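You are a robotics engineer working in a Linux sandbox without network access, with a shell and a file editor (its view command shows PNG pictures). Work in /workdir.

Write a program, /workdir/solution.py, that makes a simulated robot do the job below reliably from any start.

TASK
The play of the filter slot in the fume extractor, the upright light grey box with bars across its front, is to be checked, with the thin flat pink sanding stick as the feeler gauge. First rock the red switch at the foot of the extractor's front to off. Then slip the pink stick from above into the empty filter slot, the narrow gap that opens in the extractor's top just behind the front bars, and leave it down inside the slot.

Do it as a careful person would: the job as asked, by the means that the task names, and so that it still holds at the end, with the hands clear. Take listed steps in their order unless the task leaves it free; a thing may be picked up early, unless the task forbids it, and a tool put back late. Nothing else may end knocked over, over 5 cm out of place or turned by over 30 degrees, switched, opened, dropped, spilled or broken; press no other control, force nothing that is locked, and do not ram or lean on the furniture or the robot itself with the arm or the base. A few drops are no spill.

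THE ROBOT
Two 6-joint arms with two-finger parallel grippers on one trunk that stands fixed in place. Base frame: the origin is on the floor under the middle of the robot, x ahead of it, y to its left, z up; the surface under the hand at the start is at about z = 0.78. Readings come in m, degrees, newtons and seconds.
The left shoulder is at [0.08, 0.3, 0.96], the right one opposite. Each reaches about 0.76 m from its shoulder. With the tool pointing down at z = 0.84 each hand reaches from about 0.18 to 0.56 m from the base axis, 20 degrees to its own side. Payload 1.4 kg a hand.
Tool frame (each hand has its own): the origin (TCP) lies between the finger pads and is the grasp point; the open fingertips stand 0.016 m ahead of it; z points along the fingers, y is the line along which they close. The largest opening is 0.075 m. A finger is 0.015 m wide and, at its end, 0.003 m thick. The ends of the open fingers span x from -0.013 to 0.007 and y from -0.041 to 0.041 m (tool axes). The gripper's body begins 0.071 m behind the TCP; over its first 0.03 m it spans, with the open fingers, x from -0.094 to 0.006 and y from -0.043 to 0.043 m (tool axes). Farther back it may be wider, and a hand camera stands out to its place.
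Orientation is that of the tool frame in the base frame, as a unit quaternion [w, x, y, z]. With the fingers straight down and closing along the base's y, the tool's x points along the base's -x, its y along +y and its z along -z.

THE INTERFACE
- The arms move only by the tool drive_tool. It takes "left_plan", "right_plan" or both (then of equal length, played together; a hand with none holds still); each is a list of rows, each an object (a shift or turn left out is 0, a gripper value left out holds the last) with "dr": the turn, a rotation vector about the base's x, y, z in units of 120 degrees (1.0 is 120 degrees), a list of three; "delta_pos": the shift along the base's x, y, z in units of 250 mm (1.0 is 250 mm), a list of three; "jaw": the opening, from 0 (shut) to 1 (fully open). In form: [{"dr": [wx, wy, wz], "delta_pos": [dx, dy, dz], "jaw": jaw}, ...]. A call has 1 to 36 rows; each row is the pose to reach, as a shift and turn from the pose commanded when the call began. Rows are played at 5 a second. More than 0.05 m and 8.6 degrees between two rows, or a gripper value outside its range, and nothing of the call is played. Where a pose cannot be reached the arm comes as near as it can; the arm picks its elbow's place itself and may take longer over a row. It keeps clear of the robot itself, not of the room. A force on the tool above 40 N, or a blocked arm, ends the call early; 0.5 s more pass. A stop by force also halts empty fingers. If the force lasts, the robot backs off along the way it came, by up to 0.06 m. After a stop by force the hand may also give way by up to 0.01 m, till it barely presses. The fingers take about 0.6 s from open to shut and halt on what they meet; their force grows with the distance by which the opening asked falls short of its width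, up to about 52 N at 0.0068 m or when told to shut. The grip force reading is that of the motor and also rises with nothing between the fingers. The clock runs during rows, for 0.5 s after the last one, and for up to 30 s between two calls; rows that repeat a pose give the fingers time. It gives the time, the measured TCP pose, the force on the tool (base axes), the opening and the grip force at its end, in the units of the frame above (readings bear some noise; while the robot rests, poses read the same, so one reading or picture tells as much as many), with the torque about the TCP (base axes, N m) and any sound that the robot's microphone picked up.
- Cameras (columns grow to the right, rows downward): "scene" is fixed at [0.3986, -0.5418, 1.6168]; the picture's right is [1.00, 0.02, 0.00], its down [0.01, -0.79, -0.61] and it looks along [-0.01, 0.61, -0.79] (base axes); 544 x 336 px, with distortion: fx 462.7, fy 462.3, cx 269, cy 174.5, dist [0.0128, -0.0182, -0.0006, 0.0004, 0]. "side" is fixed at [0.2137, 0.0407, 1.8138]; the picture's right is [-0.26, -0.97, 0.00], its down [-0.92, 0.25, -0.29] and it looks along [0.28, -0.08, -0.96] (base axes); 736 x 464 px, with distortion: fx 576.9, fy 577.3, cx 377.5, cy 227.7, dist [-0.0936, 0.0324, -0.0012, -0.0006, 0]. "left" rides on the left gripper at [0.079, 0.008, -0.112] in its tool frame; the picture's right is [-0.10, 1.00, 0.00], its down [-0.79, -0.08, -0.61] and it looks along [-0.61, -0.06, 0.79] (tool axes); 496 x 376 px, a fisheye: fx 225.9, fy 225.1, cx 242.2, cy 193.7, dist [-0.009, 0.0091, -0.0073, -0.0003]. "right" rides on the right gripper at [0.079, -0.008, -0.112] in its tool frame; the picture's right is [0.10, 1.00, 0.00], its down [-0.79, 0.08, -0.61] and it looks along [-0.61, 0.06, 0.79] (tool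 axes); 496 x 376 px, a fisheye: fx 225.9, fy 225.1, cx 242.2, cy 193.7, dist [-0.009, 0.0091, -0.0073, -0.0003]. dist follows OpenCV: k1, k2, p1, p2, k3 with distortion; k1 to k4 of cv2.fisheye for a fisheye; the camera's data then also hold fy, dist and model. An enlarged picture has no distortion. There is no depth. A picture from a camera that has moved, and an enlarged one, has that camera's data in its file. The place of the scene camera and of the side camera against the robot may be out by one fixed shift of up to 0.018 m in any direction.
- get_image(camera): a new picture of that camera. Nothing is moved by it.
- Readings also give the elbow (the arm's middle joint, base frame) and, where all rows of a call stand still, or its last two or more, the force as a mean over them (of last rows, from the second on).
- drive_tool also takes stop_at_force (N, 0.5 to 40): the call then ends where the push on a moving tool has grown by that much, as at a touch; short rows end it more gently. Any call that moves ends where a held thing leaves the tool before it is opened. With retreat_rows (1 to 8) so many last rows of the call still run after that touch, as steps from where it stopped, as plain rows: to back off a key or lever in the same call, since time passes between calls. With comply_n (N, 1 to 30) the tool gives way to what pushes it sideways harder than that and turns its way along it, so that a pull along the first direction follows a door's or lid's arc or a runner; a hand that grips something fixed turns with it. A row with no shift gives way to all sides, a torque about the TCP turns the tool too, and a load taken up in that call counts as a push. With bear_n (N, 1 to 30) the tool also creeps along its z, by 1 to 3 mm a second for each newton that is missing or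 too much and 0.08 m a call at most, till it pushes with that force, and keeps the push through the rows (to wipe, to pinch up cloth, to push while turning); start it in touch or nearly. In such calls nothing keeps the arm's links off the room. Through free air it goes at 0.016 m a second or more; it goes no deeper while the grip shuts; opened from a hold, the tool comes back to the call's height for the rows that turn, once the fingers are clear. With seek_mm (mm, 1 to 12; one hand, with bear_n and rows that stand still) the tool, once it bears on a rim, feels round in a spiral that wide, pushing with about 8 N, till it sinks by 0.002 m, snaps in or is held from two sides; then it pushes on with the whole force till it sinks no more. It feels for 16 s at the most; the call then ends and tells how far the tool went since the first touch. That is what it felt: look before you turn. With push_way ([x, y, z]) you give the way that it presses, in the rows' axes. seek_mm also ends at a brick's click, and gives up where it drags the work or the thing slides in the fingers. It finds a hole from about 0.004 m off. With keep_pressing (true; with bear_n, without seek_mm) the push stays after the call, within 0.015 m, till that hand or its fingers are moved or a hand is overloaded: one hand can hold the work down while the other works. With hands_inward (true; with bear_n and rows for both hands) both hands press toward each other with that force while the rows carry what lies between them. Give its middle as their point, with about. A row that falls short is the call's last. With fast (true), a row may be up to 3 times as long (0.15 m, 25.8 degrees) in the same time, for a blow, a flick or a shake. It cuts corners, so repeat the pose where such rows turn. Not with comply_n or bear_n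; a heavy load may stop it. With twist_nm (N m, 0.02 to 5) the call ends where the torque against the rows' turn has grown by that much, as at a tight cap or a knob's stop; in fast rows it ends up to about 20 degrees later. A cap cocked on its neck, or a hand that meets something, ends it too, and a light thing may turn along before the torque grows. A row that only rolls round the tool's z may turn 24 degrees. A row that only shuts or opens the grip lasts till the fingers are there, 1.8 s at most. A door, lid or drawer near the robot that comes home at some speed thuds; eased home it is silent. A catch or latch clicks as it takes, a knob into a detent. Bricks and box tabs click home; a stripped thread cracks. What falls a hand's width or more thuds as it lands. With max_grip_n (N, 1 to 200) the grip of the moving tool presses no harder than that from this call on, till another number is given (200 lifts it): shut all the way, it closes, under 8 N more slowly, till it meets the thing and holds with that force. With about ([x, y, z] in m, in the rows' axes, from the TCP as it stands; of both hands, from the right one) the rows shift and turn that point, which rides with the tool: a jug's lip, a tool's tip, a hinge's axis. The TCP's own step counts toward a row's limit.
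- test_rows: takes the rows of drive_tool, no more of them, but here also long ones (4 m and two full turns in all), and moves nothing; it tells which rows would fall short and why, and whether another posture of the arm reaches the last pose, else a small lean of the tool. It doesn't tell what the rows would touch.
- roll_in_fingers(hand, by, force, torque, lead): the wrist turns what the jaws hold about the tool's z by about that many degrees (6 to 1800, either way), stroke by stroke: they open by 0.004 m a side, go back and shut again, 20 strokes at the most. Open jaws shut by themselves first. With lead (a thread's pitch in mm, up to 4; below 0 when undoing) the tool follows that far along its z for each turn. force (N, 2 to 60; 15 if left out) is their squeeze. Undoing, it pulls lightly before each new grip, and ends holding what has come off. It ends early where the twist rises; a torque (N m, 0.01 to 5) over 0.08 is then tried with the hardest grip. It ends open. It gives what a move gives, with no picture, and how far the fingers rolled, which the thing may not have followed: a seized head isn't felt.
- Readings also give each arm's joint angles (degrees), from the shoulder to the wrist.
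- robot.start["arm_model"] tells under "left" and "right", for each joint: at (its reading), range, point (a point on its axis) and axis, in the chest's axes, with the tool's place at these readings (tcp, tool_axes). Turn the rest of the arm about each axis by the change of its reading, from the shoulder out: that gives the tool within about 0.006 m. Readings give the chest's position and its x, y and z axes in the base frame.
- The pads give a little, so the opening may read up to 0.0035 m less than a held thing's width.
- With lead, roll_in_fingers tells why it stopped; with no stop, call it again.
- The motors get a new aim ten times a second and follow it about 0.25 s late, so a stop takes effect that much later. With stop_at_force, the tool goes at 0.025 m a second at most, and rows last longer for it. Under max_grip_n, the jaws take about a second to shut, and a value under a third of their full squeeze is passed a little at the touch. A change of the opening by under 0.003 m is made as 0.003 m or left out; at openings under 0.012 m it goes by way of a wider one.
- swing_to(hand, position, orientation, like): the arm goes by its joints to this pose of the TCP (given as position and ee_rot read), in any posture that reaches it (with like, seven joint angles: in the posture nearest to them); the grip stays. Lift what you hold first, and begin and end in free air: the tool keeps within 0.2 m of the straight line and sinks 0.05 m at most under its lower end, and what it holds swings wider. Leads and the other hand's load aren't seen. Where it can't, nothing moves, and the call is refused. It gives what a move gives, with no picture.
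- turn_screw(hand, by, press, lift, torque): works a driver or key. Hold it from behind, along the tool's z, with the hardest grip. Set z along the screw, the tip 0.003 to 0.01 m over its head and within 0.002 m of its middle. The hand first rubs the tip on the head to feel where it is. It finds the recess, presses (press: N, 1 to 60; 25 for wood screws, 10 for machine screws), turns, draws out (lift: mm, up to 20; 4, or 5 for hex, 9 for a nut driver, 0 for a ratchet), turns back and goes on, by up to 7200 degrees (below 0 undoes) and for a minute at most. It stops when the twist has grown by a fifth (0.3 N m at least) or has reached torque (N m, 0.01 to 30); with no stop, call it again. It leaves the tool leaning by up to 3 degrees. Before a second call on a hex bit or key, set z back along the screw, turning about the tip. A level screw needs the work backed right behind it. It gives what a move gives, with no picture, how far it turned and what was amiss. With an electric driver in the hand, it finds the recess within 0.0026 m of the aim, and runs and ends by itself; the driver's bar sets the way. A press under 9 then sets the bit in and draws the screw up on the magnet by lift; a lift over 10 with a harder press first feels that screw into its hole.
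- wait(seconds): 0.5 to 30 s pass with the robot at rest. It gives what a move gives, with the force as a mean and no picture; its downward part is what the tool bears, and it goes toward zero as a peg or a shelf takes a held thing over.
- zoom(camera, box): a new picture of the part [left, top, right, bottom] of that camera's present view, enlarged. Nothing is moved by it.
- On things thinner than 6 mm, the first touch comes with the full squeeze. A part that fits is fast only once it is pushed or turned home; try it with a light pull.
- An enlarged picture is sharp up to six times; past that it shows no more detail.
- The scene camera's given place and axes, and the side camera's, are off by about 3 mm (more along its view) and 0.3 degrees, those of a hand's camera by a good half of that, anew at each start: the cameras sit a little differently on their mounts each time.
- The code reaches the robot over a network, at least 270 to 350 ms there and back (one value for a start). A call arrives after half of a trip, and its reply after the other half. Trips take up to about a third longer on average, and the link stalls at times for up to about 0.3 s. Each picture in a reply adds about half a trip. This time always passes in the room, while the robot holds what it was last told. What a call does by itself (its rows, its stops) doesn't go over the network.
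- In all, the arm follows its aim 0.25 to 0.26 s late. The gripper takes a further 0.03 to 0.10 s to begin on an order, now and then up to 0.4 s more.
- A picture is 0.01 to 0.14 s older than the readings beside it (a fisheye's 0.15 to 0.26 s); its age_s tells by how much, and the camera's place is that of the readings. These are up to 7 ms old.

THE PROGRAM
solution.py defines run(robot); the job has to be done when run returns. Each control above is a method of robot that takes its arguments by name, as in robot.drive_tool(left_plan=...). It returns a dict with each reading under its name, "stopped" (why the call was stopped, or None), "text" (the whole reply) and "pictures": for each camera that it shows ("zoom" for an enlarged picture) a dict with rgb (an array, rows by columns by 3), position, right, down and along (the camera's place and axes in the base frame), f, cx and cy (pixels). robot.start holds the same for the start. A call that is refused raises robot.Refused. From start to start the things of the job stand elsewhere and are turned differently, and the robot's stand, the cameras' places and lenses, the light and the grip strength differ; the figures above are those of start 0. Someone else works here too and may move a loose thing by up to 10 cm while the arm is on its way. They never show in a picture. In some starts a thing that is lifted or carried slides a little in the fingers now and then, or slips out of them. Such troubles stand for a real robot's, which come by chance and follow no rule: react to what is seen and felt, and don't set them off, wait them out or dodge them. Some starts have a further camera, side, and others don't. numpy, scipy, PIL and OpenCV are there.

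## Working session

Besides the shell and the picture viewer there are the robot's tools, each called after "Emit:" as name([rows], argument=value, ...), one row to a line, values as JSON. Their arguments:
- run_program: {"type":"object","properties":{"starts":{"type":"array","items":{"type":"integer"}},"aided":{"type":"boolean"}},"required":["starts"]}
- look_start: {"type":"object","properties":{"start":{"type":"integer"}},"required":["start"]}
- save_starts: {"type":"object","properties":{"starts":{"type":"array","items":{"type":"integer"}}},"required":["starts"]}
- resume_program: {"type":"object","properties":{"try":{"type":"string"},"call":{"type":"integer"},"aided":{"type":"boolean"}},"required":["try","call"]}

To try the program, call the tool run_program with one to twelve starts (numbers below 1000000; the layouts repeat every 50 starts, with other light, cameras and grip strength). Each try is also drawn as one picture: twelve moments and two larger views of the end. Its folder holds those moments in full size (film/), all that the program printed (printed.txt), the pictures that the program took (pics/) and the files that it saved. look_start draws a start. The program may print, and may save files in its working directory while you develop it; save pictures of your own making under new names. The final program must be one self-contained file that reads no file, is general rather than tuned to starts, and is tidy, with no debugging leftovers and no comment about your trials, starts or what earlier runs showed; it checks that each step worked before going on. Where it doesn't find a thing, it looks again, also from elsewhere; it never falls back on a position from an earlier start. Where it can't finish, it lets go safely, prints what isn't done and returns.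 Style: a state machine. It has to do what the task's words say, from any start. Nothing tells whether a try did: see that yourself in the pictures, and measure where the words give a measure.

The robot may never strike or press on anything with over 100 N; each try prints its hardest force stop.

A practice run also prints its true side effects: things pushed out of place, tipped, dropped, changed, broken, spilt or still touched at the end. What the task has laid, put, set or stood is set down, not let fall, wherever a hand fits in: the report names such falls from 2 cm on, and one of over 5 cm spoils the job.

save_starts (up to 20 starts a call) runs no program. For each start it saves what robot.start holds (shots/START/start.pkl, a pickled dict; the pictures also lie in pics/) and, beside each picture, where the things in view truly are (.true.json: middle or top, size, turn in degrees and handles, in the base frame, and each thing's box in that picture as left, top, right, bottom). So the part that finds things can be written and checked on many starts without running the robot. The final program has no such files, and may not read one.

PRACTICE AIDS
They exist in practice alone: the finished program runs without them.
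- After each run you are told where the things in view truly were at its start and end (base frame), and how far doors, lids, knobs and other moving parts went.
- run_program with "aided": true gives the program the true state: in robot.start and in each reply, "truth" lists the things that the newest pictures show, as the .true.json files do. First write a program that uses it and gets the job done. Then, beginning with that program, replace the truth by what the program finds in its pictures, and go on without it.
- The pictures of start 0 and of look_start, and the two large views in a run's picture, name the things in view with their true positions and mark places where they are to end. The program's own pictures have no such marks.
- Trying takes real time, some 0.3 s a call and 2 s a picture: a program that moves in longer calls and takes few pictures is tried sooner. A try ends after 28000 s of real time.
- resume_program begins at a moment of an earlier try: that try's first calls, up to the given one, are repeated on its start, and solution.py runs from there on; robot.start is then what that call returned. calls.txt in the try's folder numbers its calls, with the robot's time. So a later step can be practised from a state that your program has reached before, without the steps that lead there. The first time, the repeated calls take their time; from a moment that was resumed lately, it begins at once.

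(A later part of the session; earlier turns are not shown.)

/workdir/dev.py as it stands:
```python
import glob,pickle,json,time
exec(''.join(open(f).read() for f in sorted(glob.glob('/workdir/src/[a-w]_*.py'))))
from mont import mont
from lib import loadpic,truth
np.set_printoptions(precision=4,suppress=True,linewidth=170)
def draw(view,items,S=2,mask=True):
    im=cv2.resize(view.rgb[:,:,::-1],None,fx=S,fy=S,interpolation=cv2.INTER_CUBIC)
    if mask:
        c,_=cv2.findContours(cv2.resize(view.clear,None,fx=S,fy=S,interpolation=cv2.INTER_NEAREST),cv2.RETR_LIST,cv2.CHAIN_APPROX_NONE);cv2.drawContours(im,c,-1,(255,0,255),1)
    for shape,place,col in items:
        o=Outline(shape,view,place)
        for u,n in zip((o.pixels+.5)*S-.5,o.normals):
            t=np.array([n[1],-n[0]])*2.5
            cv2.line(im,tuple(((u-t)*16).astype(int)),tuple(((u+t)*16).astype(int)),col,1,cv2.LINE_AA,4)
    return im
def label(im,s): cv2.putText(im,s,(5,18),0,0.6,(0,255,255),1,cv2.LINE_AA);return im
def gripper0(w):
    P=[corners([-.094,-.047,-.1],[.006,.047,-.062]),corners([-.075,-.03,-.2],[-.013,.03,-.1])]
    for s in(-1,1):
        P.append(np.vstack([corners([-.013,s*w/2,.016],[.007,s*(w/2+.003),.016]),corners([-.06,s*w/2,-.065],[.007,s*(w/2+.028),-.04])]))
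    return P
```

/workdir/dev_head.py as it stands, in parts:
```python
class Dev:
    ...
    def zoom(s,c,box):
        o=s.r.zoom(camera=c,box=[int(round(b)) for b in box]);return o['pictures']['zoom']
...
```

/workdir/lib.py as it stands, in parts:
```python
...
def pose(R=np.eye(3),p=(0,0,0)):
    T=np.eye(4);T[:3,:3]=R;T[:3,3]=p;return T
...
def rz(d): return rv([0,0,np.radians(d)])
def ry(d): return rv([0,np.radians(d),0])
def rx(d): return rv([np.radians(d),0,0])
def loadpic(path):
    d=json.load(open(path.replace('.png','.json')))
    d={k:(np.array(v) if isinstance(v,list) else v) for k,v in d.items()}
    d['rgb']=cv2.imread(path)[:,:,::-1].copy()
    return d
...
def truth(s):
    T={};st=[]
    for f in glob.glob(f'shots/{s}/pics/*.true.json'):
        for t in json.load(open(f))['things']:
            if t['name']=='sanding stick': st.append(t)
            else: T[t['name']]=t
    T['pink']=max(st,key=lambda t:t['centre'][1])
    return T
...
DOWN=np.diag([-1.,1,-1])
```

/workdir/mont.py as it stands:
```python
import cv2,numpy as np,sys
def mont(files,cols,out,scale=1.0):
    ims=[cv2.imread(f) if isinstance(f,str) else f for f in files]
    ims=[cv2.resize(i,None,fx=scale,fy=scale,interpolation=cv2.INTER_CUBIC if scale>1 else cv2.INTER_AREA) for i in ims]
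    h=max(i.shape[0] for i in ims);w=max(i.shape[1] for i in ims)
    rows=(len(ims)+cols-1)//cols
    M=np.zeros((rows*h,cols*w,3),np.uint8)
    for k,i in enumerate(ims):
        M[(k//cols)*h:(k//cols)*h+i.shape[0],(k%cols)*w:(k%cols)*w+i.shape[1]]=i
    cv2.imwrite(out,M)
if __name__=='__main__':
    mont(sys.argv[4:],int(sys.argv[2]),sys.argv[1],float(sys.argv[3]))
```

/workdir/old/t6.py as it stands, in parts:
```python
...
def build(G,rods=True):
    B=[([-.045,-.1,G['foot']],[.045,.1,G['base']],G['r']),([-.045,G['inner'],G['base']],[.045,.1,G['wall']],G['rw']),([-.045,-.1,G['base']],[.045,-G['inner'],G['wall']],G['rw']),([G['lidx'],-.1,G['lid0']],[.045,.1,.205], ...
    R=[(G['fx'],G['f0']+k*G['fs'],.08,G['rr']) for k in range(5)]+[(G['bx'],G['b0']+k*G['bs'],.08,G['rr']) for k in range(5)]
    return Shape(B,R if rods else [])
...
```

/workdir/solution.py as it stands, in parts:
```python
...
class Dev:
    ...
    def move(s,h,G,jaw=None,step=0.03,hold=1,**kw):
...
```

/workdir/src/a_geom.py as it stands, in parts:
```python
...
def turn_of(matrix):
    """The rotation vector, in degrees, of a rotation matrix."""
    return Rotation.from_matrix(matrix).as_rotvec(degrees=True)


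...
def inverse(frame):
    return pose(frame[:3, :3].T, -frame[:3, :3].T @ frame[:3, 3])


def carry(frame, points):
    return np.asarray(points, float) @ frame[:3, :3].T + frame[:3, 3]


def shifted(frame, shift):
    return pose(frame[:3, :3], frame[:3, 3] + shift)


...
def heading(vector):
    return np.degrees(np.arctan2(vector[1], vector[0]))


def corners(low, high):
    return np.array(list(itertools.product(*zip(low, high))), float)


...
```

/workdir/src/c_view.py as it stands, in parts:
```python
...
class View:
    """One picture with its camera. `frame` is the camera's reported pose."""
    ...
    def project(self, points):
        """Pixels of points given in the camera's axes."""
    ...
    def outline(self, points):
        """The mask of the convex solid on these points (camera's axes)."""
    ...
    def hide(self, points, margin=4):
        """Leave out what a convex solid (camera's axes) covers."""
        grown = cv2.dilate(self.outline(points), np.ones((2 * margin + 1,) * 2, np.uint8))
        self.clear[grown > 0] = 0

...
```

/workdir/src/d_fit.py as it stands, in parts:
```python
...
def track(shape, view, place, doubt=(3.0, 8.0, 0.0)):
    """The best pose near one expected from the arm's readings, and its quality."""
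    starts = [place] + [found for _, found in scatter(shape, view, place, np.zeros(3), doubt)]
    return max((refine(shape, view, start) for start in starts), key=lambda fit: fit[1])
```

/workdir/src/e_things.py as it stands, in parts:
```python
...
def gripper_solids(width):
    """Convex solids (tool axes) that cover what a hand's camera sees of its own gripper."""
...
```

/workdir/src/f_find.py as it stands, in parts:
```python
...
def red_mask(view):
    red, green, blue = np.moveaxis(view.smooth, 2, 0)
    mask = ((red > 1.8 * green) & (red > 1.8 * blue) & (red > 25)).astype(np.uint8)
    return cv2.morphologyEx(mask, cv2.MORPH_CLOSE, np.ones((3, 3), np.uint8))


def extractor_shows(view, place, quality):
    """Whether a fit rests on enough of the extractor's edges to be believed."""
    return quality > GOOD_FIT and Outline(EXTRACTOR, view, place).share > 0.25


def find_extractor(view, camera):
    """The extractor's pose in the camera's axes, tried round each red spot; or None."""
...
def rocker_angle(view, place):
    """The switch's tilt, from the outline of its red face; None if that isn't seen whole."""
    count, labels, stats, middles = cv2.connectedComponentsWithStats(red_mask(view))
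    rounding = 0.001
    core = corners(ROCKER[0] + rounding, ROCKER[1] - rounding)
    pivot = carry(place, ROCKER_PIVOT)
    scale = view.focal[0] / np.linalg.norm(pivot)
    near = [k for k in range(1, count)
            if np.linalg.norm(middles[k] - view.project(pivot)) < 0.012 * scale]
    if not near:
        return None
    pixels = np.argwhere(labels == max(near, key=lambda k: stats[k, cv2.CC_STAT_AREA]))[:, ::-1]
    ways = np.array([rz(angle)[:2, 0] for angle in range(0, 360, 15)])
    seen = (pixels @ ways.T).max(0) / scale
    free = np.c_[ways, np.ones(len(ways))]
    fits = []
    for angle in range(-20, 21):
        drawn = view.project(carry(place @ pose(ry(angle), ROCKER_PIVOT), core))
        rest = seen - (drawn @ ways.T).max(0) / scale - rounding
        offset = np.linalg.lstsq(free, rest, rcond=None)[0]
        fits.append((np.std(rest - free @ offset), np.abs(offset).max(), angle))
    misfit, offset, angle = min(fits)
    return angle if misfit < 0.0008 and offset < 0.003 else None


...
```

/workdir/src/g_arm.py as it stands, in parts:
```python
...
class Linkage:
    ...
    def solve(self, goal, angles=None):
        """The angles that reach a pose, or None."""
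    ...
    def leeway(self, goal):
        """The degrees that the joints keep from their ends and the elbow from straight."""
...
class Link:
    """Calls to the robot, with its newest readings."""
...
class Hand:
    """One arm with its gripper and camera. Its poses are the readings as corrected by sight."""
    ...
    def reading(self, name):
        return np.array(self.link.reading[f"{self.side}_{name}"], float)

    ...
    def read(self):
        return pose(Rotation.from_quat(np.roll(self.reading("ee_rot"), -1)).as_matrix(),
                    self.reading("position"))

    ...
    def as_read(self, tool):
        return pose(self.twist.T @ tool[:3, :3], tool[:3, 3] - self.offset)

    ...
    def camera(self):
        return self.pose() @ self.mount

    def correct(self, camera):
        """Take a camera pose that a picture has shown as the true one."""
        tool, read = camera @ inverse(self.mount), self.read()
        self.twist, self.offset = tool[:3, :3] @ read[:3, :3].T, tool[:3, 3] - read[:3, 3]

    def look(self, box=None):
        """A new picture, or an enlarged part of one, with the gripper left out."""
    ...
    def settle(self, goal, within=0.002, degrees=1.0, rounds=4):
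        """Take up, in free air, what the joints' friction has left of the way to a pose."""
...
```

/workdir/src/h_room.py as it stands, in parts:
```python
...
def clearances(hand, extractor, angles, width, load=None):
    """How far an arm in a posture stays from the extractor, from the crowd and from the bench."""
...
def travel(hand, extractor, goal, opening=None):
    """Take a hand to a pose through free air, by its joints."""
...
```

```bash
cd /workdir; cat > build.sh <<'E'
#!/bin/bash
# usage: build.sh [tail.py]
cat src/[a-w]_*.py $@ > solution.py
python3 -m py_compile solution.py && wc -l solution.py
E
chmod +x build.sh
cat > p1.py <<'E'
import pickle
def run(robot):
    np.set_printoptions(precision=1,suppress=True,linewidth=200)
    LOG=open('log.txt','w');data=[]
    def log(*a): print(*a,file=LOG,flush=True)
    link=Link(robot);L=Hand(link,'left');R=Hand(link,'right')
    def tr(n): return [t for t in link.reading.get('truth',[]) if t['name']==n]
    def keep(tag,h,V): data.append(dict(tag=tag,side=h.side,V=V,cam=h.camera(),TE=TE,mount=h.mount,w=h.reading('width'),truth=link.reading.get('truth')))
    for h in (L,R):
        p=h.pose();h.move(pose(p[:3,:3],[min(p[0,3],0.3),p[1,3],0.95]),0.0)
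    R.move(pose(rz(18)@ry(-45)@DOWN,[0.31,-0.25,1.04]))
    V=R.look();pl=find_extractor(V,R.camera())
    seen=R.camera()@pl
    TE=pose(rz(heading(seen[:3,0])),[*seen[:2,3],BENCH]);R.correct(TE@inverse(pl));keep('survey',R,V)
    log('TE',TE[:3,3]*1000,heading(TE[:3,0]),tr('fume extractor')[0]['centre'])
    def sight(h,tag):
        V=h.look();pl,q=track(EXTRACTOR,V,inverse(h.camera())@TE,(4,12,0))
        if extractor_shows(V,pl,q): h.correct(TE@inverse(pl))
        log(tag,'q',round(q,2),h.offset*1000,turn_of(h.twist));keep(tag,h,V);return V,pl
    def rocker(V,pl):
        u=V.project(carry(pl,ROCKER_PIVOT));Z=R.look([int(max(0,u[0]-45)),int(max(0,u[1]-45)),int(u[0]+45),int(u[1]+45)])
        log('rocker',rocker_angle(V,pl),rocker_angle(Z,pl),[t['now'] for t in tr('extractor switch')])
    A=ry(-45)@DOWN@rz(-90);TIP=np.array([-.001,-.002,.016])
    def aim(x,z): return TE@pose(A,np.array([x,-.068,z])-A@TIP)
    def tip(): return carry(inverse(TE)@R.pose(),TIP)
    travel(R,TE,aim(-.12,.08));sight(R,'pre')
    R.move(aim(-.08,.025));rocker(*sight(R,'near'))
    R.settle(aim(-.07,.0145));sight(R,'close');log('tip',tip()*1000)
    lag=0
    for k in range(20):
        x=tip()[0];R.move(aim(x+.002,.0145));lag+=.002-(tip()[0]-x)
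        t=link.reading['text'];snd=[l for l in t.split('\n') if 'click' in l.lower() or 'sound' in l.lower() or 'hear' in l.lower()]
        f=R.reading('force')
        R.look([200,60,300,160]) if tip()[0]>-.062 else None
        log(k,tip()*1000,'lag',round(lag*1000,1),f,snd,[t['now'] for t in tr('extractor switch')])
        if tip()[0]>-.049 or lag>.010: break
    sight(R,'pressed');log('tip',tip()*1000)
    R.move(aim(-.085,.03));rocker(*sight(R,'after'))
    travel(R,TE,pose(ry(-30)@DOWN,[0.27,-0.36,1.0]))
    travel(L,TE,pose(rz(-20)@ry(-25)@DOWN,[0.31,0.2,1.0]))
    sight(L,'survey')
    st=max(tr('sanding stick'),key=lambda t:t['centre'][1]);log(st)
    for yaw in (st['yaw'],st['yaw']+180):
        S=pose(rz(yaw),st['centre'])
        G=S@pose(rz(180)@ry(15)@DOWN,[-.058,0,.016])
        q=L.linkage.solve(G)
        log(yaw,L.linkage.leeway(G),None if q is None else clearances(L,TE,q,.04)*1000)
        if L.linkage.leeway(G)>3 and clearances(L,TE,q,.04)[:2].min()>.015:
            for up in (.09,.04,.02):
                travel(L,TE,shifted(G,up*UP),.04);V,_=sight(L,f'hover{up}')
                Z=L.look([140,0,340,200]);keep('zoom',L,Z)
            break
    for d in data:
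        V=d['V'];d['V']=dict(rgb=V.rgb,f=V.focal[0],fy=V.focal[1],cx=V.centre[0],cy=V.centre[1],model=V.model,dist=V.dist,right=V.frame[:3,0],down=V.frame[:3,1],along=V.frame[:3,2],position=V.frame[:3,3])
    pickle.dump(data,open('views.pkl','wb'))
E
./build.sh p1.py; python3 - <<'E'
import sys;sys.path.insert(0,'/workdir')
from lib import *
for s in range(30):
    T=truth(s);e=np.array(T['fume extractor']['centre']);p=T['pink'];d=rz(-3)@(np.array(p['centre'])-e)
    print(s,e[:2],d[:2].round(3),(p['yaw']-3)%180,end=' | ' if s%2==0 else '\n')
E
```

```text
819 solution.py
0 [ 0.524 -0.143] [-0.022  0.224] 60.0 | 1 [ 0.474 -0.093] [-0.057  0.302] 85.0
2 [ 0.474 -0.093] [-0.023  0.238] 73.0 | 3 [ 0.574 -0.093] [-0.011  0.282] 128.0
4 [ 0.524 -0.143] [-0.067  0.269] 16.0 | 5 [ 0.474 -0.143] [-0.063  0.271] 22.0
6 [ 0.574 -0.043] [0.002 0.307] 59.0 | 7 [ 0.474 -0.043] [-0.068  0.276] 90.0
8 [ 0.574 -0.093] [-0.081  0.163] 68.0 | 9 [ 0.474 -0.143] [-0.05   0.143] 176.0
10 [ 0.474 -0.043] [-0.042  0.184] 26.0 | 11 [ 0.474 -0.093] [-0.015  0.266] 138.0
12 [ 0.524 -0.093] [-0.069  0.242] 53.0 | 13 [ 0.574 -0.043] [-0.093  0.156] 167.0
14 [ 0.474 -0.043] [-0.035  0.195] 135.0 | 15 [ 0.574 -0.043] [-0.02   0.254] 119.0
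16 [ 0.574 -0.093] [-0.095  0.079] 99.0 | 17 [ 0.524 -0.093] [-0.05  0.22] 81.0
18 [ 0.574 -0.043] [-0.005  0.258] 94.0 | 19 [ 0.524 -0.093] [-0.052  0.236] 44.0
20 [ 0.574 -0.093] [-0.065  0.291] 137.0 | 21 [ 0.574 -0.043] [-0.065  0.305] 175.0
22 [ 0.524 -0.093] [-0.084  0.307] 55.0 | 23 [ 0.524 -0.093] [-0.032  0.29 ] 66.0
24 [ 0.474 -0.093] [-0.058  0.22 ] 67.0 | 25 [ 0.474 -0.093] [-0.025  0.282] 76.0
26 [ 0.524 -0.043] [-0.091  0.185] 138.0 | 27 [ 0.524 -0.043] [-0.072  0.157] 163.0
28 [ 0.524 -0.143] [-0.075  0.293] 23.0 | 29 [ 0.524 -0.093] [-0.074  0.114] 99.0
```

Emit:
run_program(starts=[0,14,20], aided=true)

```text
start 0: the program ran to its end; ended at 61 s after 46 calls; force stops 0; side effects: none; picture: runs/008_start0/film.png
truly, at the start (base frame, m): extractor switch middle [0.477, -0.213, 0.803], turned to 12.0 degrees (shut -12.0, open 12.0); sanding stick middle [0.49, 0.08, 0.783], turned -117.0 degrees; extractor filter slot top [0.496, -0.144, 0.824], turned -87.0 degrees; airbrush needle stop middle [0.595, 0.245, 0.939], turned to 0.0 degrees (shut 0.0, open 270.0); airbrush holder middle [0.627, 0.265, 0.852], turned -90.0 degrees; airbrush middle [0.641, 0.295, 0.908], turned -134.0 degrees; airbrush trigger middle [0.655, 0.304, 0.919], turned to -0.0 degrees (shut 0.0, open 22.0); fume extractor middle [0.524, -0.143, 0.882], turned -87.0 degrees; extractor rotor middle [0.537, -0.142, 0.899], turned to 0.1 degrees (shut 0.0, open 360.0); fume extractor cord middle [0.576, -0.272, 0.807]; sanding stick middle [0.605, -0.324, 0.783], turned -90.0 degrees; toothpick with putty middle [0.699, 0.361, 0.783], turned 59.0 degrees; model stowage box middle [0.61, 0.55, 0.79], turned -80.0 degrees; sanding stick middle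 [0.635, -0.32, 0.783], turned -92.0 degrees; airbrush cup lid middle [0.68, 0.125, 0.785], turned -90.0 degrees; fume extractor plug middle [0.647, -0.211, 0.801], turned -83.0 degrees
truly, at the end (base frame, m): extractor switch middle [0.478, -0.214, 0.802], turned to -12.0 degrees (shut -12.0, open 12.0); sanding stick middle [0.49, 0.08, 0.783], turned -117.0 degrees; extractor filter slot top [0.496, -0.144, 0.824], turned -87.0 degrees; airbrush needle stop middle [0.595, 0.245, 0.939], turned to 0.0 degrees (shut 0.0, open 270.0); extractor rotor middle [0.538, -0.142, 0.899], turned to -0.0 degrees (shut 0.0, open 360.0); airbrush middle [0.641, 0.295, 0.908], turned -134.0 degrees; airbrush trigger middle [0.655, 0.304, 0.919], turned to -0.0 degrees (shut 0.0, open 22.0); fume extractor middle [0.525, -0.143, 0.882], turned -87.0 degrees; fume extractor cord middle [0.576, -0.272, 0.807]; airbrush holder middle [0.627, 0.265, 0.852], turned -90.0 degrees; sanding stick middle [0.605, -0.324, 0.783], turned -90.0 degrees; braided air hose middle [0.625, 0.024, 0.799]; sanding stick middle [0.635, -0.32, 0.783], turned -92.0 degrees; airbrush cup lid middle [0.68, 0.125, 0.785], turned -90.0 degrees; pressure knob middle [0.695, -0.28, 0.916], turned to 150.0 degrees (shut 0.0, open 300.0)
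truly, parts that move: extractor switch turns from -12 (shut) to 12 (open) degrees: 12 at the start, -12 to 12 on the way, -12 at the end; airbrush needle stop turns from 0 (shut) to 270 (open) degrees: 0 at the start, 0 to 0 on the way, 0 at the end; airbrush trigger turns from 0 (shut) to 22 (open) degrees: -0 at the start, -0 to -0 on the way, -0 at the end; extractor rotor turns from 0 (shut) to 360 (open) degrees: 0.1 at the start, 0 to 0.1 on the way, -0 at the end; pressure knob turns from 0 (shut) to 300 (open) degrees: 150 at the start, 150 to 150 on the way, 150 at the end; tank drain lever turns from 0 (shut) to 90 (open) degrees: 0 at the start, 0 to 0 on the way, 0 at the end

start 14: the program ran to its end; ended at 61 s after 41 calls; force stops 0; side effects: none; picture: runs/008_start14/film.png
truly, at the start (base frame, m): extractor switch middle [0.427, -0.113, 0.803], turned to 12.0 degrees (shut -12.0, open 12.0); sanding stick middle [0.429, 0.15, 0.783], turned 138.0 degrees; extractor filter slot top [0.446, -0.044, 0.824], turned -87.0 degrees; fume extractor cord middle [0.526, -0.172, 0.807]; airbrush holder middle [0.577, 0.365, 0.852], turned -90.0 degrees; sanding stick middle [0.555, -0.224, 0.783], turned -90.0 degrees; airbrush middle [0.591, 0.395, 0.908], turned -134.0 degrees; sanding stick middle [0.585, -0.22, 0.783], turned -92.0 degrees; airbrush trigger middle [0.605, 0.404, 0.919], turned to -0.0 degrees (shut 0.0, open 22.0); airbrush cup lid middle [0.63, 0.225, 0.785], turned -90.0 degrees; braided air hose middle [0.575, 0.124, 0.799]; fume extractor middle [0.474, -0.043, 0.882], turned -87.0 degrees; extractor rotor middle [0.487, -0.042, 0.899], turned to 0.1 degrees (shut 0.0, open 360.0); pressure knob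 middle [0.645, -0.18, 0.916], turned to 150.0 degrees (shut 0.0, open 300.0); fume extractor plug middle [0.597, -0.111, 0.801], turned -83.0 degrees; spring cover plate middle [0.682, 0.221, 0.844], turned -90.0 degrees
truly, at the end (base frame, m): extractor switch middle [0.427, -0.113, 0.803], turned to 12.0 degrees (shut -12.0, open 12.0); sanding stick middle [0.429, 0.15, 0.783], turned 138.0 degrees; extractor filter slot top [0.446, -0.044, 0.824], turned -87.0 degrees; airbrush needle stop middle [0.545, 0.345, 0.939], turned to 0.0 degrees (shut 0.0, open 270.0); extractor rotor middle [0.487, -0.042, 0.899], turned to 0.0 degrees (shut 0.0, open 360.0); fume extractor middle [0.474, -0.043, 0.882], turned -87.0 degrees; braided air hose middle [0.575, 0.124, 0.799]; airbrush middle [0.591, 0.395, 0.908], turned -134.0 degrees; fume extractor cord middle [0.526, -0.172, 0.807]; airbrush trigger middle [0.605, 0.404, 0.919], turned to -0.0 degrees (shut 0.0, open 22.0); airbrush holder middle [0.577, 0.365, 0.852], turned -90.0 degrees; sanding stick middle [0.555, -0.224, 0.783], turned -90.0 degrees; airbrush cup lid middle [0.63, 0.225, 0.785], turned -90.0 degrees; sanding stick middle [0.585, -0.22, 0.783], turned -92.0 degrees; spring cover plate middle [0.682, 0.221, 0.844], turned -90.0 degrees; pressure knob middle [0.645, -0.18, 0.916], turned to 150.0 degrees (shut 0.0, open 300.0)
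truly, parts that move: extractor switch turns from -12 (shut) to 12 (open) degrees: 12 at the start, 3.3 to 12 on the way, 12 at the end; airbrush trigger turns from 0 (shut) to 22 (open) degrees: -0 at the start, -0 to -0 on the way, -0 at the end; extractor rotor turns from 0 (shut) to 360 (open) degrees: 0.1 at the start, 0 to 0.1 on the way, 0 at the end; pressure knob turns from 0 (shut) to 300 (open) degrees: 150 at the start, 150 to 150 on the way, 150 at the end; tank drain lever turns from 0 (shut) to 90 (open) degrees: 0 at the start, 0 to 0 on the way, 0 at the end; compressor switch turns from -12 (shut) to 12 (open) degrees: 12 at the start, 12 to 12 on the way, 12 at the end; airbrush needle stop turns from 0 (shut) to 270 (open) degrees: 0 at the start, 0 to 0 on the way, 0 at the end

start 20: the program ran to its end; ended at 53 s after 39 calls; force stops 0; side effects: none; picture: runs/008_start20/film.png
truly, at the start (base frame, m): extractor switch middle [0.527, -0.163, 0.803], turned to 12.0 degrees (shut -12.0, open 12.0); sanding stick middle [0.494, 0.194, 0.783], turned -40.0 degrees; extractor filter slot top [0.546, -0.094, 0.824], turned -87.0 degrees; fume extractor cord middle [0.626, -0.222, 0.807]; airbrush needle stop middle [0.645, 0.295, 0.939], turned to 0.0 degrees (shut 0.0, open 270.0); fume extractor middle [0.574, -0.093, 0.882], turned -87.0 degrees; sanding stick middle [0.655, -0.274, 0.783], turned -90.0 degrees; extractor rotor middle [0.587, -0.092, 0.899], turned to 0.1 degrees (shut 0.0, open 360.0); airbrush holder middle [0.677, 0.315, 0.852], turned -90.0 degrees; sanding stick middle [0.685, -0.27, 0.783], turned -92.0 degrees; airbrush middle [0.691, 0.345, 0.908], turned -134.0 degrees; airbrush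 trigger middle [0.705, 0.354, 0.919], turned to -0.0 degrees (shut 0.0, open 22.0); fume extractor plug middle [0.697, -0.161, 0.801], turned -83.0 degrees; pressure knob middle [0.745, -0.23, 0.916], turned to 150.0 degrees (shut 0.0, open 300.0); braided air hose middle [0.675, 0.074, 0.799]; airbrush cup lid middle [0.73, 0.175, 0.785], turned -90.0 degrees
truly, at the end (base frame, m): extractor switch middle [0.527, -0.163, 0.803], turned to 12.0 degrees (shut -12.0, open 12.0); sanding stick middle [0.494, 0.194, 0.783], turned -40.0 degrees; extractor filter slot top [0.546, -0.094, 0.824], turned -87.0 degrees; airbrush needle stop middle [0.645, 0.295, 0.939], turned to 0.0 degrees (shut 0.0, open 270.0); extractor rotor middle [0.587, -0.092, 0.899], turned to 0.1 degrees (shut 0.0, open 360.0); fume extractor middle [0.574, -0.093, 0.882], turned -87.0 degrees; fume extractor cord middle [0.626, -0.222, 0.807]; airbrush holder middle [0.677, 0.315, 0.852], turned -90.0 degrees; airbrush middle [0.691, 0.345, 0.908], turned -134.0 degrees; airbrush trigger middle [0.705, 0.354, 0.919], turned to -0.0 degrees (shut 0.0, open 22.0); braided air hose middle [0.675, 0.074, 0.799]; sanding stick middle [0.655, -0.274, 0.783], turned -90.0 degrees
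truly, parts that move: extractor switch turns from -12 (shut) to 12 (open) degrees: 12 at the start, 10.8 to 12 on the way, 12 at the end; airbrush needle stop turns from 0 (shut) to 270 (open) degrees: 0 at the start, 0 to 0 on the way, 0 at the end; extractor rotor turns from 0 (shut) to 360 (open) degrees: 0.1 at the start, 0.1 to 0.1 on the way, 0.1 at the end; airbrush trigger turns from 0 (shut) to 22 (open) degrees: -0 at the start, -0 to -0 on the way, -0 at the end; pressure knob turns from 0 (shut) to 300 (open) degrees: 150 at the start, 150 to 150 on the way, 150 at the end; tank drain lever turns from 0 (shut) to 90 (open) degrees: 0 at the start, 0 to 0 on the way, 0 at the end; compressor switch turns from -12 (shut) to 12 (open) degrees: 12 at the start, 12 to 12 on the way, 12 at the end
```

```bash
cd /workdir; for s in 0 14 20; do echo == $s; cat runs/008_start$s/log.txt | cut -c1-150; done; tail -30 runs/008_start0/calls.txt | cut -c1-160 | head -14
```

```text
== 0
TE [ 528.3 -134.7  780. ] 0.5319396046376573 [0.524, -0.143, 0.882]
pre q 0.68 [ 1.6 11.5 -0.7] [-3.3  0.4  0.3]
near q 0.67 [ 2.1 12.1 -0.4] [-3.4  0.6  0.5]
rocker 11 17 [12.0]
close q 0.66 [ 2.3 11.5 -0.8] [-3.2  0.6  0.5]
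tip [-70.8 -68.7  12.1]
0 [-70.2 -68.   13.8] lag 1.4 [ 1.2  1.4 -3.6] [] [12.0]
1 [-70.7 -68.4  13.6] lag 4.0 [-0.1  0.5 -2.4] [] [12.0]
2 [-69.4 -67.8  14.6] lag 4.6 [-0.9  0.  -4. ] [] [12.0]
3 [-66.5 -67.7  16.8] lag 3.7 [-0.1  0.1 -0.6] [] [12.0]
4 [-64.2 -67.2  17.5] lag 3.5 [-2.1 -1.4  1. ] [] [12.0]
5 [-60.9 -68.   16.5] lag 2.1 [-3.4 -1.1  2.1] [] [12.0]
6 [-58.8 -68.4  15.1] lag 2.0 [-2.4 -1.   2.4] [] [12.0]
7 [-56.4 -69.   13.6] lag 1.7 [-3.1 -0.1  0.7] [] [11.6]
8 [-56.4 -68.7  12.7] lag 3.7 [-3.2 -2.1  1.6] [] [11.1]
9 [-56.5 -68.2  11.7] lag 5.7 [-3.7  0.2  2.5] [] [10.8]
10 [-53.1 -66.8  14.7] lag 4.3 [-2.4 -0.3  1.7] ['heard: click'] [-12.0]
11 [-52.6 -67.4  13.8] lag 5.8 [-4.4 -2.3  0.7] [] [-12.0]
12 [-52.3 -67.7  13.6] lag 7.5 [-3.9 -0.4  1.6] [] [-12.0]
13 [-52.1 -68.2  13.2] lag 9.3 [-5.5 -1.4  1.9] [] [-12.0]
14 [-51.7 -68.1  11.9] lag 10.9 [-4.3  0.5  2.2] [] [-12.0]
pressed q 0.63 [ 1.5 11.9 -0.7] [-3.3  0.7  0.4]
tip [-52.5 -67.8  12. ]
after q 0.65 [ 2.1 10.2 -0.8] [-3.4  0.6  0.1]
rocker -7 None [-12.0]
survey q 0.69 [13.5 13.9  9.4] [-1.7 -1.3 -1.8]
{'name': 'sanding stick', 'centre': [0.49, 0.08, 0.783], 'size': [0.14, 0.019, 0.006], 'yaw': -117.0, 'tilt': 0, 'foot_top_z': [0.78, 0.786]}
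-117.0 17.73869043672144 [117.8 -42.   11.2]
63.0 17.609765981604653 [-26.3  64.   11.1]
== 14
TE [472.6 -40.7 780. ] 1.0677683228537365 [0.474, -0.043, 0.882]
pre q 0.66 [-11.6   8.3  10.7] [ 0.2 -1.4 -0.1]
near q 0.63 [-10.6   7.8   9.7] [ 0.2 -1.8  0.2]
rocker 13 11 [12.0]
close q 0.62 [-10.6   7.2   9.5] [ 0.1 -1.7  0.2]
tip [-70.2 -68.9  15. ]
0 [-67.5 -67.7  15.9] lag -0.7 [-2.4 -1.7  2.2] [] [12.0]
1 [-65.8 -67.3  14. ] lag -0.4 [-1.9 -1.1  2.7] [] [12.0]
2 [-63.3 -68.   14.8] lag -0.9 [-3.  -1.6  1.3] [] [12.0]
3 [-60.8 -66.5  15.3] lag -1.4 [-2.3 -1.1  1.2] [] [12.0]
4 [-59.  -67.5  14.8] lag -1.2 [-2.2 -2.   1.5] [] [12.0]
5 [-58.  -68.5  13.3] lag -0.2 [-4.4 -1.   1.4] [] [11.3]
6 [-57.8 -68.3  13. ] lag 1.6 [-3.2 -2.4  2. ] [] [11.7]
7 [-57.4 -68.4  12.7] lag 3.2 [-2.2  1.5  1.6] [] [9.9]
8 [-57.3 -68.3  12.7] lag 5.1 [-3.7 -0.9  2. ] [] [9.5]
9 [-57.  -68.4  12.6] lag 6.8 [-2.8  0.2  1.7] [] [8.6]
10 [-56.2 -68.2  12.1] lag 8.0 [-3.9 -1.2  0.3] [] [5.8]
11 [-55.9 -68.3  12. ] lag 9.7 [-3.   1.5  1.2] [] [4.6]
12 [-55.6 -68.2  12.1] lag 11.4 [-3.8 -0.3 -0.1] [] [3.3]
pressed q 0.57 [-10.5   6.9   9.2] [-0.1 -1.7  0.2]
tip [-55.5 -68.6  11.8]
after q 0.62 [-11.1   5.4  10.6] [-0.2 -1.3 -0.1]
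rocker 11 14 [12.0]
survey q 0.67 [5.1 9.8 1.2] [ 1.1  0.5 -4.7]
{'name': 'sanding stick', 'centre': [0.429, 0.15, 0.783], 'size': [0.14, 0.019, 0.006], 'yaw': 138.0, 'tilt': 0, 'foot_top_z': [0.78, 0.786]}
138.0 -1.0 None
318.0 -1.0 None
== 20
TE [572.8 -78.9 780. ] 3.2689792234272734 [0.574, -0.093, 0.882]
pre q 0.69 [-5.6 10.5  9.6] [-1.4 -1.7  0.2]
near q 0.66 [-5.5 13.2  9. ] [-1.3 -1.6  0.5]
rocker 10 17 [12.0]
close q 0.65 [-5.5 13.4  8.7] [-1.5 -1.6  0.4]
tip [-69.1 -69.   15. ]
0 [-65.  -66.7  16.4] lag -2.1 [-2.  -1.3  1.5] [] [12.0]
1 [-65.5 -68.5  11.3] lag 0.4 [-3.2 -1.3  1.9] [] [12.0]
2 [-62.8 -67.9  13.3] lag -0.3 [-3.4  0.9  1.3] [] [12.0]
3 [-59.8 -68.4  15. ] lag -1.3 [-1.9 -0.6  0.3] [] [12.0]
4 [-58.  -67.5  16.3] lag -1.0 [-3.2 -0.2  1.4] [] [12.0]
5 [-57.5 -68.   14.6] lag 0.4 [-4.  -1.7  0.8] [] [11.9]
6 [-56.  -68.   12.4] lag 0.9 [-3.5 -1.7  1. ] [] [11.5]
7 [-55.8 -68.2  12.4] lag 2.8 [-2.5 -0.3 -0.5] [] [11.4]
8 [-55.7 -68.3  12.4] lag 4.7 [-1.1  0.7  1.4] [] [11.2]
9 [-55.6 -68.3  12.5] lag 6.6 [-1.8  0.   0.9] [] [11.0]
10 [-55.6 -68.2  12.6] lag 8.5 [-1.   0.   1.6] [] [11.0]
11 [-55.6 -68.2  12.6] lag 10.5 [-3.4 -0.2  0.9] [] [10.8]
pressed q 0.62 [-5.5 13.6  8.2] [-1.6 -1.5  0.6]
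tip [-55.6 -68.1  12.1]
after q 0.64 [-5.1 10.9  8.4] [-1.4 -1.5  0.2]
rocker 13 20 [12.0]
survey q 0.73 [-9.3  7.8 10.1] [ 0.1 -0.3 -0.9]
{'name': 'sanding stick', 'centre': [0.494, 0.194, 0.783], 'size': [0.14, 0.019, 0.006], 'yaw': -40.0, 'tilt': 0, 'foot_top_z': [0.78, 0.786]}
-40.0 -1.0 None
140.0 -1.0 None
17 28.3 s drive_tool
18 29.5 s drive_tool
19 30.8 s drive_tool
20 32.1 s drive_tool
21 32.6 s zoom
22 34.0 s drive_tool
23 34.4 s zoom
24 35.9 s drive_tool
25 36.2 s zoom
26 37.5 s drive_tool
27 37.9 s zoom
28 39.2 s drive_tool
29 39.5 s zoom
30 41.0 s drive_tool
```

```bash
cd /workdir; ls runs/008_start0/pics | grep png | tr '\n' ' '; cat > t2.py <<'E'
from dev import *
ims=[]
for s in (0,14,20):
    for f in sorted(glob.glob(f'runs/008_start{s}/pics/*zoom.png')):
        p=loadpic(f)
        if s==0 and len(ims)>=2: break
        if abs(p['rgb'].shape[0]-p['rgb'].shape[1])<60 and f in (sorted(glob.glob(f'runs/008_start{s}/pics/*zoom.png'))[k] for k in (0,-1 if s else -4)):
            V=View(p);im=(255*(p['rgb'][...,::-1]/255.)**.6).astype(np.uint8).copy()
            c,_=cv2.findContours(red_mask(V),cv2.RETR_LIST,cv2.CHAIN_APPROX_NONE);cv2.drawContours(im,c,-1,(0,255,0),1);ims.append(label(im,f[5:]))
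D=pickle.load(open('runs/008_start0/views.pkl','rb'))
for d in D:
    if d['tag']=='zoom':ims.append(d['V']['rgb'][...,::-1].copy())
mont(ims,3,'v/a.png',.9)
E
python3 t2.py
```

```text
000_left.png 000_right.png 000_scene.png 000_side.png 005_right.png 008_right.png 010_right.png 011_zoom.png 017_right.png 026_zoom.png 028_zoom.png 030_zoom.png 033_zoom.png 035_zoom.png 037_zoom.png 040_zoom.png 042_zoom.png 044_zoom.png 047_zoom.png 048_right.png 050_right.png 051_zoom.png 055_left.png 
```

View /workdir/v/a.png

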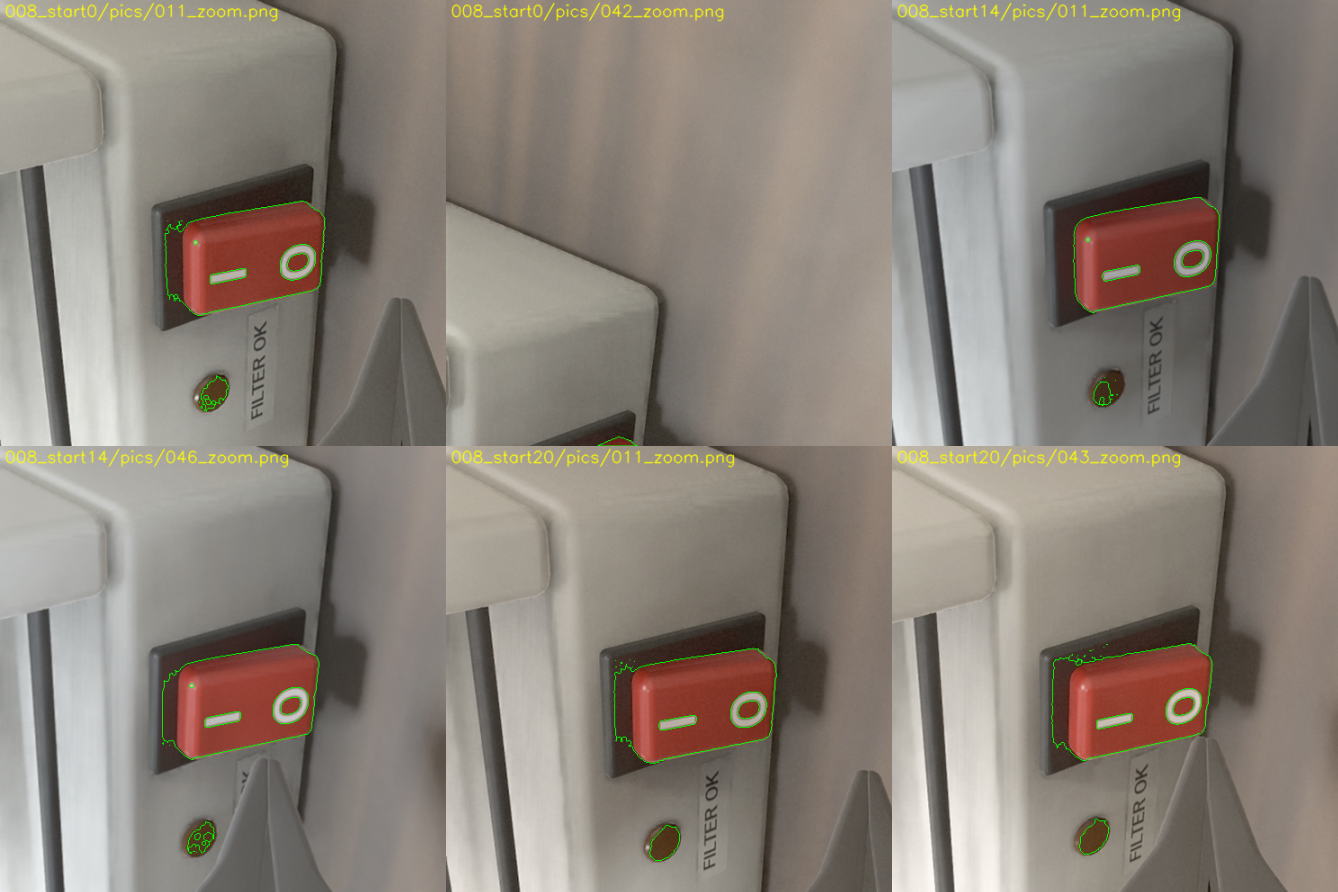

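```bash
cd /workdir; cat > src/i_plan.py <<'E'
# --------------------------------------------------------------------------
# Choosing grasps
# --------------------------------------------------------------------------

FINGERTIP = np.array([0.0, 0.0, 0.016])
OPENING = 0.042                         # of the fingers on their way round the stick
OVERHANG = 0.012                        # of the stick's end beyond the fingertips' middle
HOVER = 0.05                            # height over a grasp from which it is aimed
END_GRASPS = [(OVERHANG - HALF[0], lean) for lean in (15, 10, 5)]
SHIFT_GRASPS = list(itertools.product((0.0, -0.025, 0.025, -0.045, 0.045), (0, -15, -30, 15)))


def grasp_pose(along, lean):
    """The tool in the stick's axes: fingertips on the bench, camera toward the stick's +x end."""
    attitude = rz(180) @ ry(lean) @ DOWN
    height = 0.004 * abs(np.sin(np.radians(lean))) - HALF[2]
    return pose(attitude, [along, 0, height] - attitude @ FINGERTIP)


def both_ways(stick):
    return [stick, stick @ pose(rz(180))]


def ease(hand, extractor, tool):
    """How much reach and room a pose on the bench has to spare: 1 is ample, 0 too little."""
    leeway = hand.linkage.leeway(hand.as_read(tool))
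    if leeway > 0:
        leeway = min(leeway, hand.linkage.leeway(hand.as_read(shifted(tool, HOVER * UP))))
    if leeway < 0:
        return -1.0
    room = clearances(hand, extractor, hand.linkage.solve(hand.as_read(tool)), OPENING)
    return min(1.0, (leeway - 3) / 12, (room[0] - 0.004) / 0.03, room[1] / 0.02)


def slot_pose(extractor, load, y, swing, height):
    """The tool that holds the stick upright over the slot's middle, its foot at a height."""
    middle = [(SLOT[0][0] + SLOT[1][0]) / 2, y, height + HALF[0]]
    return extractor @ pose(rz(swing) @ ry(90) @ rx(180), middle) @ inverse(load)


def slot_entry(hand, extractor, load):
    """Where along the slot, and how swung about its length, the stick goes in best; or None."""
    for swing, y in itertools.product((0, -8, -16, -24), (0.04, 0.055)):
        entry = hand.outward * y, hand.outward * swing
        if all(hand.linkage.leeway(hand.as_read(slot_pose(extractor, load, *entry, height))) > 8
               for height in (CASE[1][2] + 0.035, SLOT[0][2])):
            return entry
    return None


def end_grasp(hand, extractor, stick, least=0.3):
    """A grasp of the stick's end from which it can go into the slot: (stick, grasp) or None."""
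    for along, lean in END_GRASPS:
        grasp = grasp_pose(along, lean)
        way = max(both_ways(stick), key=lambda way: ease(hand, extractor, way @ grasp))
        if (ease(hand, extractor, way @ grasp) >= least
                and slot_entry(hand, extractor, inverse(grasp))):
            return way, grasp
    return None


def handy_spots(hand, extractor):
    """Poses on the free front strip of the bench where a hand can take the stick by its end."""
    spots = [extractor @ pose(rz(hand.outward * yaw), [x, hand.outward * y, HALF[2]])
             for x, y, yaw in itertools.product((-0.05, -0.08, -0.11), (0.2, 0.24, 0.28),
                                                (-75, -90, -105, -120))]
    grasp = grasp_pose(*END_GRASPS[0])
    return [spot for spot in spots if ease(hand, extractor, spot @ grasp) > 0.9]


def shift_grasp(hands, extractor, stick, spots):
    """A hand and grasp that can bring the stick to a spot: (hand, stick, grasp, spot) or None."""
    def effort(way, spot):
        step = inverse(way) @ spot
        return np.linalg.norm(step[:3, 3]) + abs(heading(step[:3, 0])) / 1000

    options = []
    for hand, way, (along, lean) in itertools.product(hands, both_ways(stick), SHIFT_GRASPS):
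        grasp = grasp_pose(along, lean)
        spare = ease(hand, extractor, way @ grasp)
        if spare > 0:
            options.append((spare - 4 * abs(along) - abs(lean) / 300, hand, way, grasp))
    for _, hand, way, grasp in sorted(options, key=lambda option: -option[0]):
        targets = [target for spot in spots for target in both_ways(spot)]
        for spot in sorted(targets, key=lambda target: effort(way, target)):
            if ease(hand, extractor, spot @ grasp) > 0.4:
                return hand, way, grasp, spot
    return None


E
python3 - <<'E'
s=open('/workdir/src/f_find.py').read()
a=s.index('    count, labels, stats, middles = cv2.connectedComponentsWithStats(red_mask(view))')
b=s.index('    ways = np.array([rz(angle)')
new='''    rounding = 0.001
    core = corners(ROCKER[0] + rounding, ROCKER[1] - rounding)
    pivot = carry(place, ROCKER_PIVOT)
    scale = view.focal[0] / np.linalg.norm(pivot)
    mask = red_mask(view) & view.outline(carry(place, ROCKER_PIVOT + corners(*[[-0.018] * 3,
                                                                               [0.018] * 3])))
    if mask.sum() < 20:
        return None
    redness = view.smooth[..., 0] - view.smooth[..., 1]
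    mask &= redness > 0.3 * np.percentile(redness[mask > 0], 75)
    _, labels, stats, _ = cv2.connectedComponentsWithStats(mask)
    pixels = np.argwhere(labels == 1 + np.argmax(stats[1:, cv2.CC_STAT_AREA]))[:, ::-1]
'''
s=s[:a]+new+s[b:]
s=s.replace("""    mask = red_mask(view) & view.outline(carry(place, ROCKER_PIVOT + corners(*[[-0.018] * 3,
                                                                               [0.018] * 3])))
""","""    mask = red_mask(view) & view.outline(pivot + corners([-0.018] * 3, [0.018] * 3))
""")
open('/workdir/src/f_find.py','w').write(s)
E
cat >> dev.py <<'E'
class FakeRobot:
    class Refused(Exception):pass
    def __init__(s,n): s.start=pickle.load(open(f'/workdir/shots/{n}/start.pkl','rb'))
def setup(n):
    link=Link(FakeRobot(n));T=truth(n)
    return Hand(link,'left'),Hand(link,'right'),pose(rz(3),[*T['fume extractor']['centre'][:2],.78]),pose(rz(T['pink']['yaw']),T['pink']['centre'])
def loadview(d):
    V=View(d['V'])
    for P in gripper_solids(d['w']):V.hide(carry(inverse(d['mount']),P),3)
    return V
E
cat > t3.py <<'E'
from dev import *
for s in (0,14,20):
    D=pickle.load(open(f'runs/008_start{s}/views.pkl','rb'));Z=sorted(glob.glob(f'runs/008_start{s}/pics/*zoom.png'))
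    for tag,z in (('near',Z[0]),('after',Z[-1])):
        d=[d for d in D if d['tag']==tag][0];pl=inverse(d['cam'])@d['TE']
        print(s,tag,rocker_angle(loadview(d),pl),rocker_angle(View(loadpic(z)),pl))
for s in range(30):
    L,R,TE,S=setup(s);t=time.time()
    g=end_grasp(L,TE,S)
    def nm(g): return np.round([carry(g,FINGERTIP)[0]*1000,np.degrees(np.arcsin(g[0,2]))])
    if g: print(s,'direct',nm(g[1]),round(ease(L,TE,g[0]@g[1]),2),slot_entry(L,TE,inverse(g[1])),round(time.time()-t,1))
    else:
        sp=handy_spots(L,TE);g=shift_grasp([L,R],TE,S,sp)
        if g is None: print(s,'NONE',len(sp));continue
        h,w,g,spot=g;E=inverse(TE)@spot
        print(s,'shift',len(sp),h.side,nm(g),round(ease(h,TE,w@g),2),E[:2,3],round(heading(E[:3,0])),'turn',round(heading((inverse(w)@spot)[:3,0])),slot_entry(L,TE,inverse(grasp_pose(*END_GRASPS[0]))),round(time.time()-t,1))
E
python3 t3.py
```

```text
0 near 11 12
0 after -7 -9
14 near 14 12
14 after 11 12
20 near 11 11
20 after 13 12
0 shift 12 left [-25. -15.] 0.61 [-0.05  0.24] 90 turn 30 (0.055, 0) 0.6
1 direct [-58.  15.] 1.0 (0.04, 0) 0.0
2 shift 18 left [25.  0.] 0.57 [-0.05  0.24] 90 turn 17 (0.04, 0) 0.6
3 shift 15 left [ 25. -30.] 1.0 [-0.05  0.28] 90 turn -38 (0.04, 0) 0.7
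4 shift 12 left [  0. -15.] 1.0 [-0.08  0.28] -105 turn 59 (0.055, 0) 0.7
5 direct [-58.  15.] 0.75 (0.04, 0) 0.0
6 direct [-58.  15.] 0.62 (0.04, 0) 0.0
7 direct [-58.  15.] 1.0 (0.04, 0) 0.0
8 direct [-58.  10.] 0.53 (0.04, 0) 0.0
9 shift 10 right [ 45. -30.] 0.32 [-0.11  0.2 ] -105 turn 79 (0.04, 0) 0.7
10 direct [-58.  15.] 0.7 (0.04, 0) 0.0
11 shift 18 left [ 25. -30.] 1.0 [-0.05  0.28] 105 turn -33 (0.04, 0) 0.7
12 direct [-58.  15.] 1.0 (0.04, 0) 0.0
13 shift 21 left [ 25. -30.] 1.0 [-0.08  0.2 ] 90 turn -77 (0.04, 0) 0.7
14 shift 21 left [  0. -30.] 1.0 [-0.05  0.2 ] 90 turn -45 (0.04, 0) 0.7
15 shift 21 left [  0. -30.] 1.0 [-0.05  0.24] 105 turn -14 (0.04, 0) 0.7
16 NONE 15
17 direct [-58.  10.] 0.38 (0.04, 0) 0.0
18 NONE 21
19 direct [-58.  15.] 1.0 (0.04, 0) 0.0
20 shift 15 left [  0. -15.] 1.0 [-0.05  0.28] 90 turn -47 (0.04, 0) 0.8
21 shift 21 left [  0. -15.] 1.0 [-0.08  0.28] 105 turn -70 (0.04, 0) 0.7
22 direct [-58.  15.] 1.0 (0.04, 0) 0.0
23 direct [-58.   5.] 0.51 (0.04, 0) 0.0
24 shift 18 left [0. 0.] 1.0 [-0.08  0.24] -105 turn 8 (0.04, 0) 0.6
25 shift 18 left [0. 0.] 0.92 [-0.05  0.28] 90 turn 14 (0.04, 0) 0.6
26 shift 21 left [  0. -30.] 1.0 [-0.08  0.2 ] 90 turn -48 (0.04, 0) 0.7
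27 shift 21 left [ 45. -30.] 1.0 [-0.08  0.2 ] 90 turn -73 (0.04, 0) 0.7
28 shift 12 left [  0. -15.] 1.0 [-0.08  0.28] -105 turn 52 (0.055, 0) 0.6
29 shift 15 left [ 45. -30.] 0.61 [-0.08  0.2 ] 90 turn -9 (0.04, 0) 0.7
```

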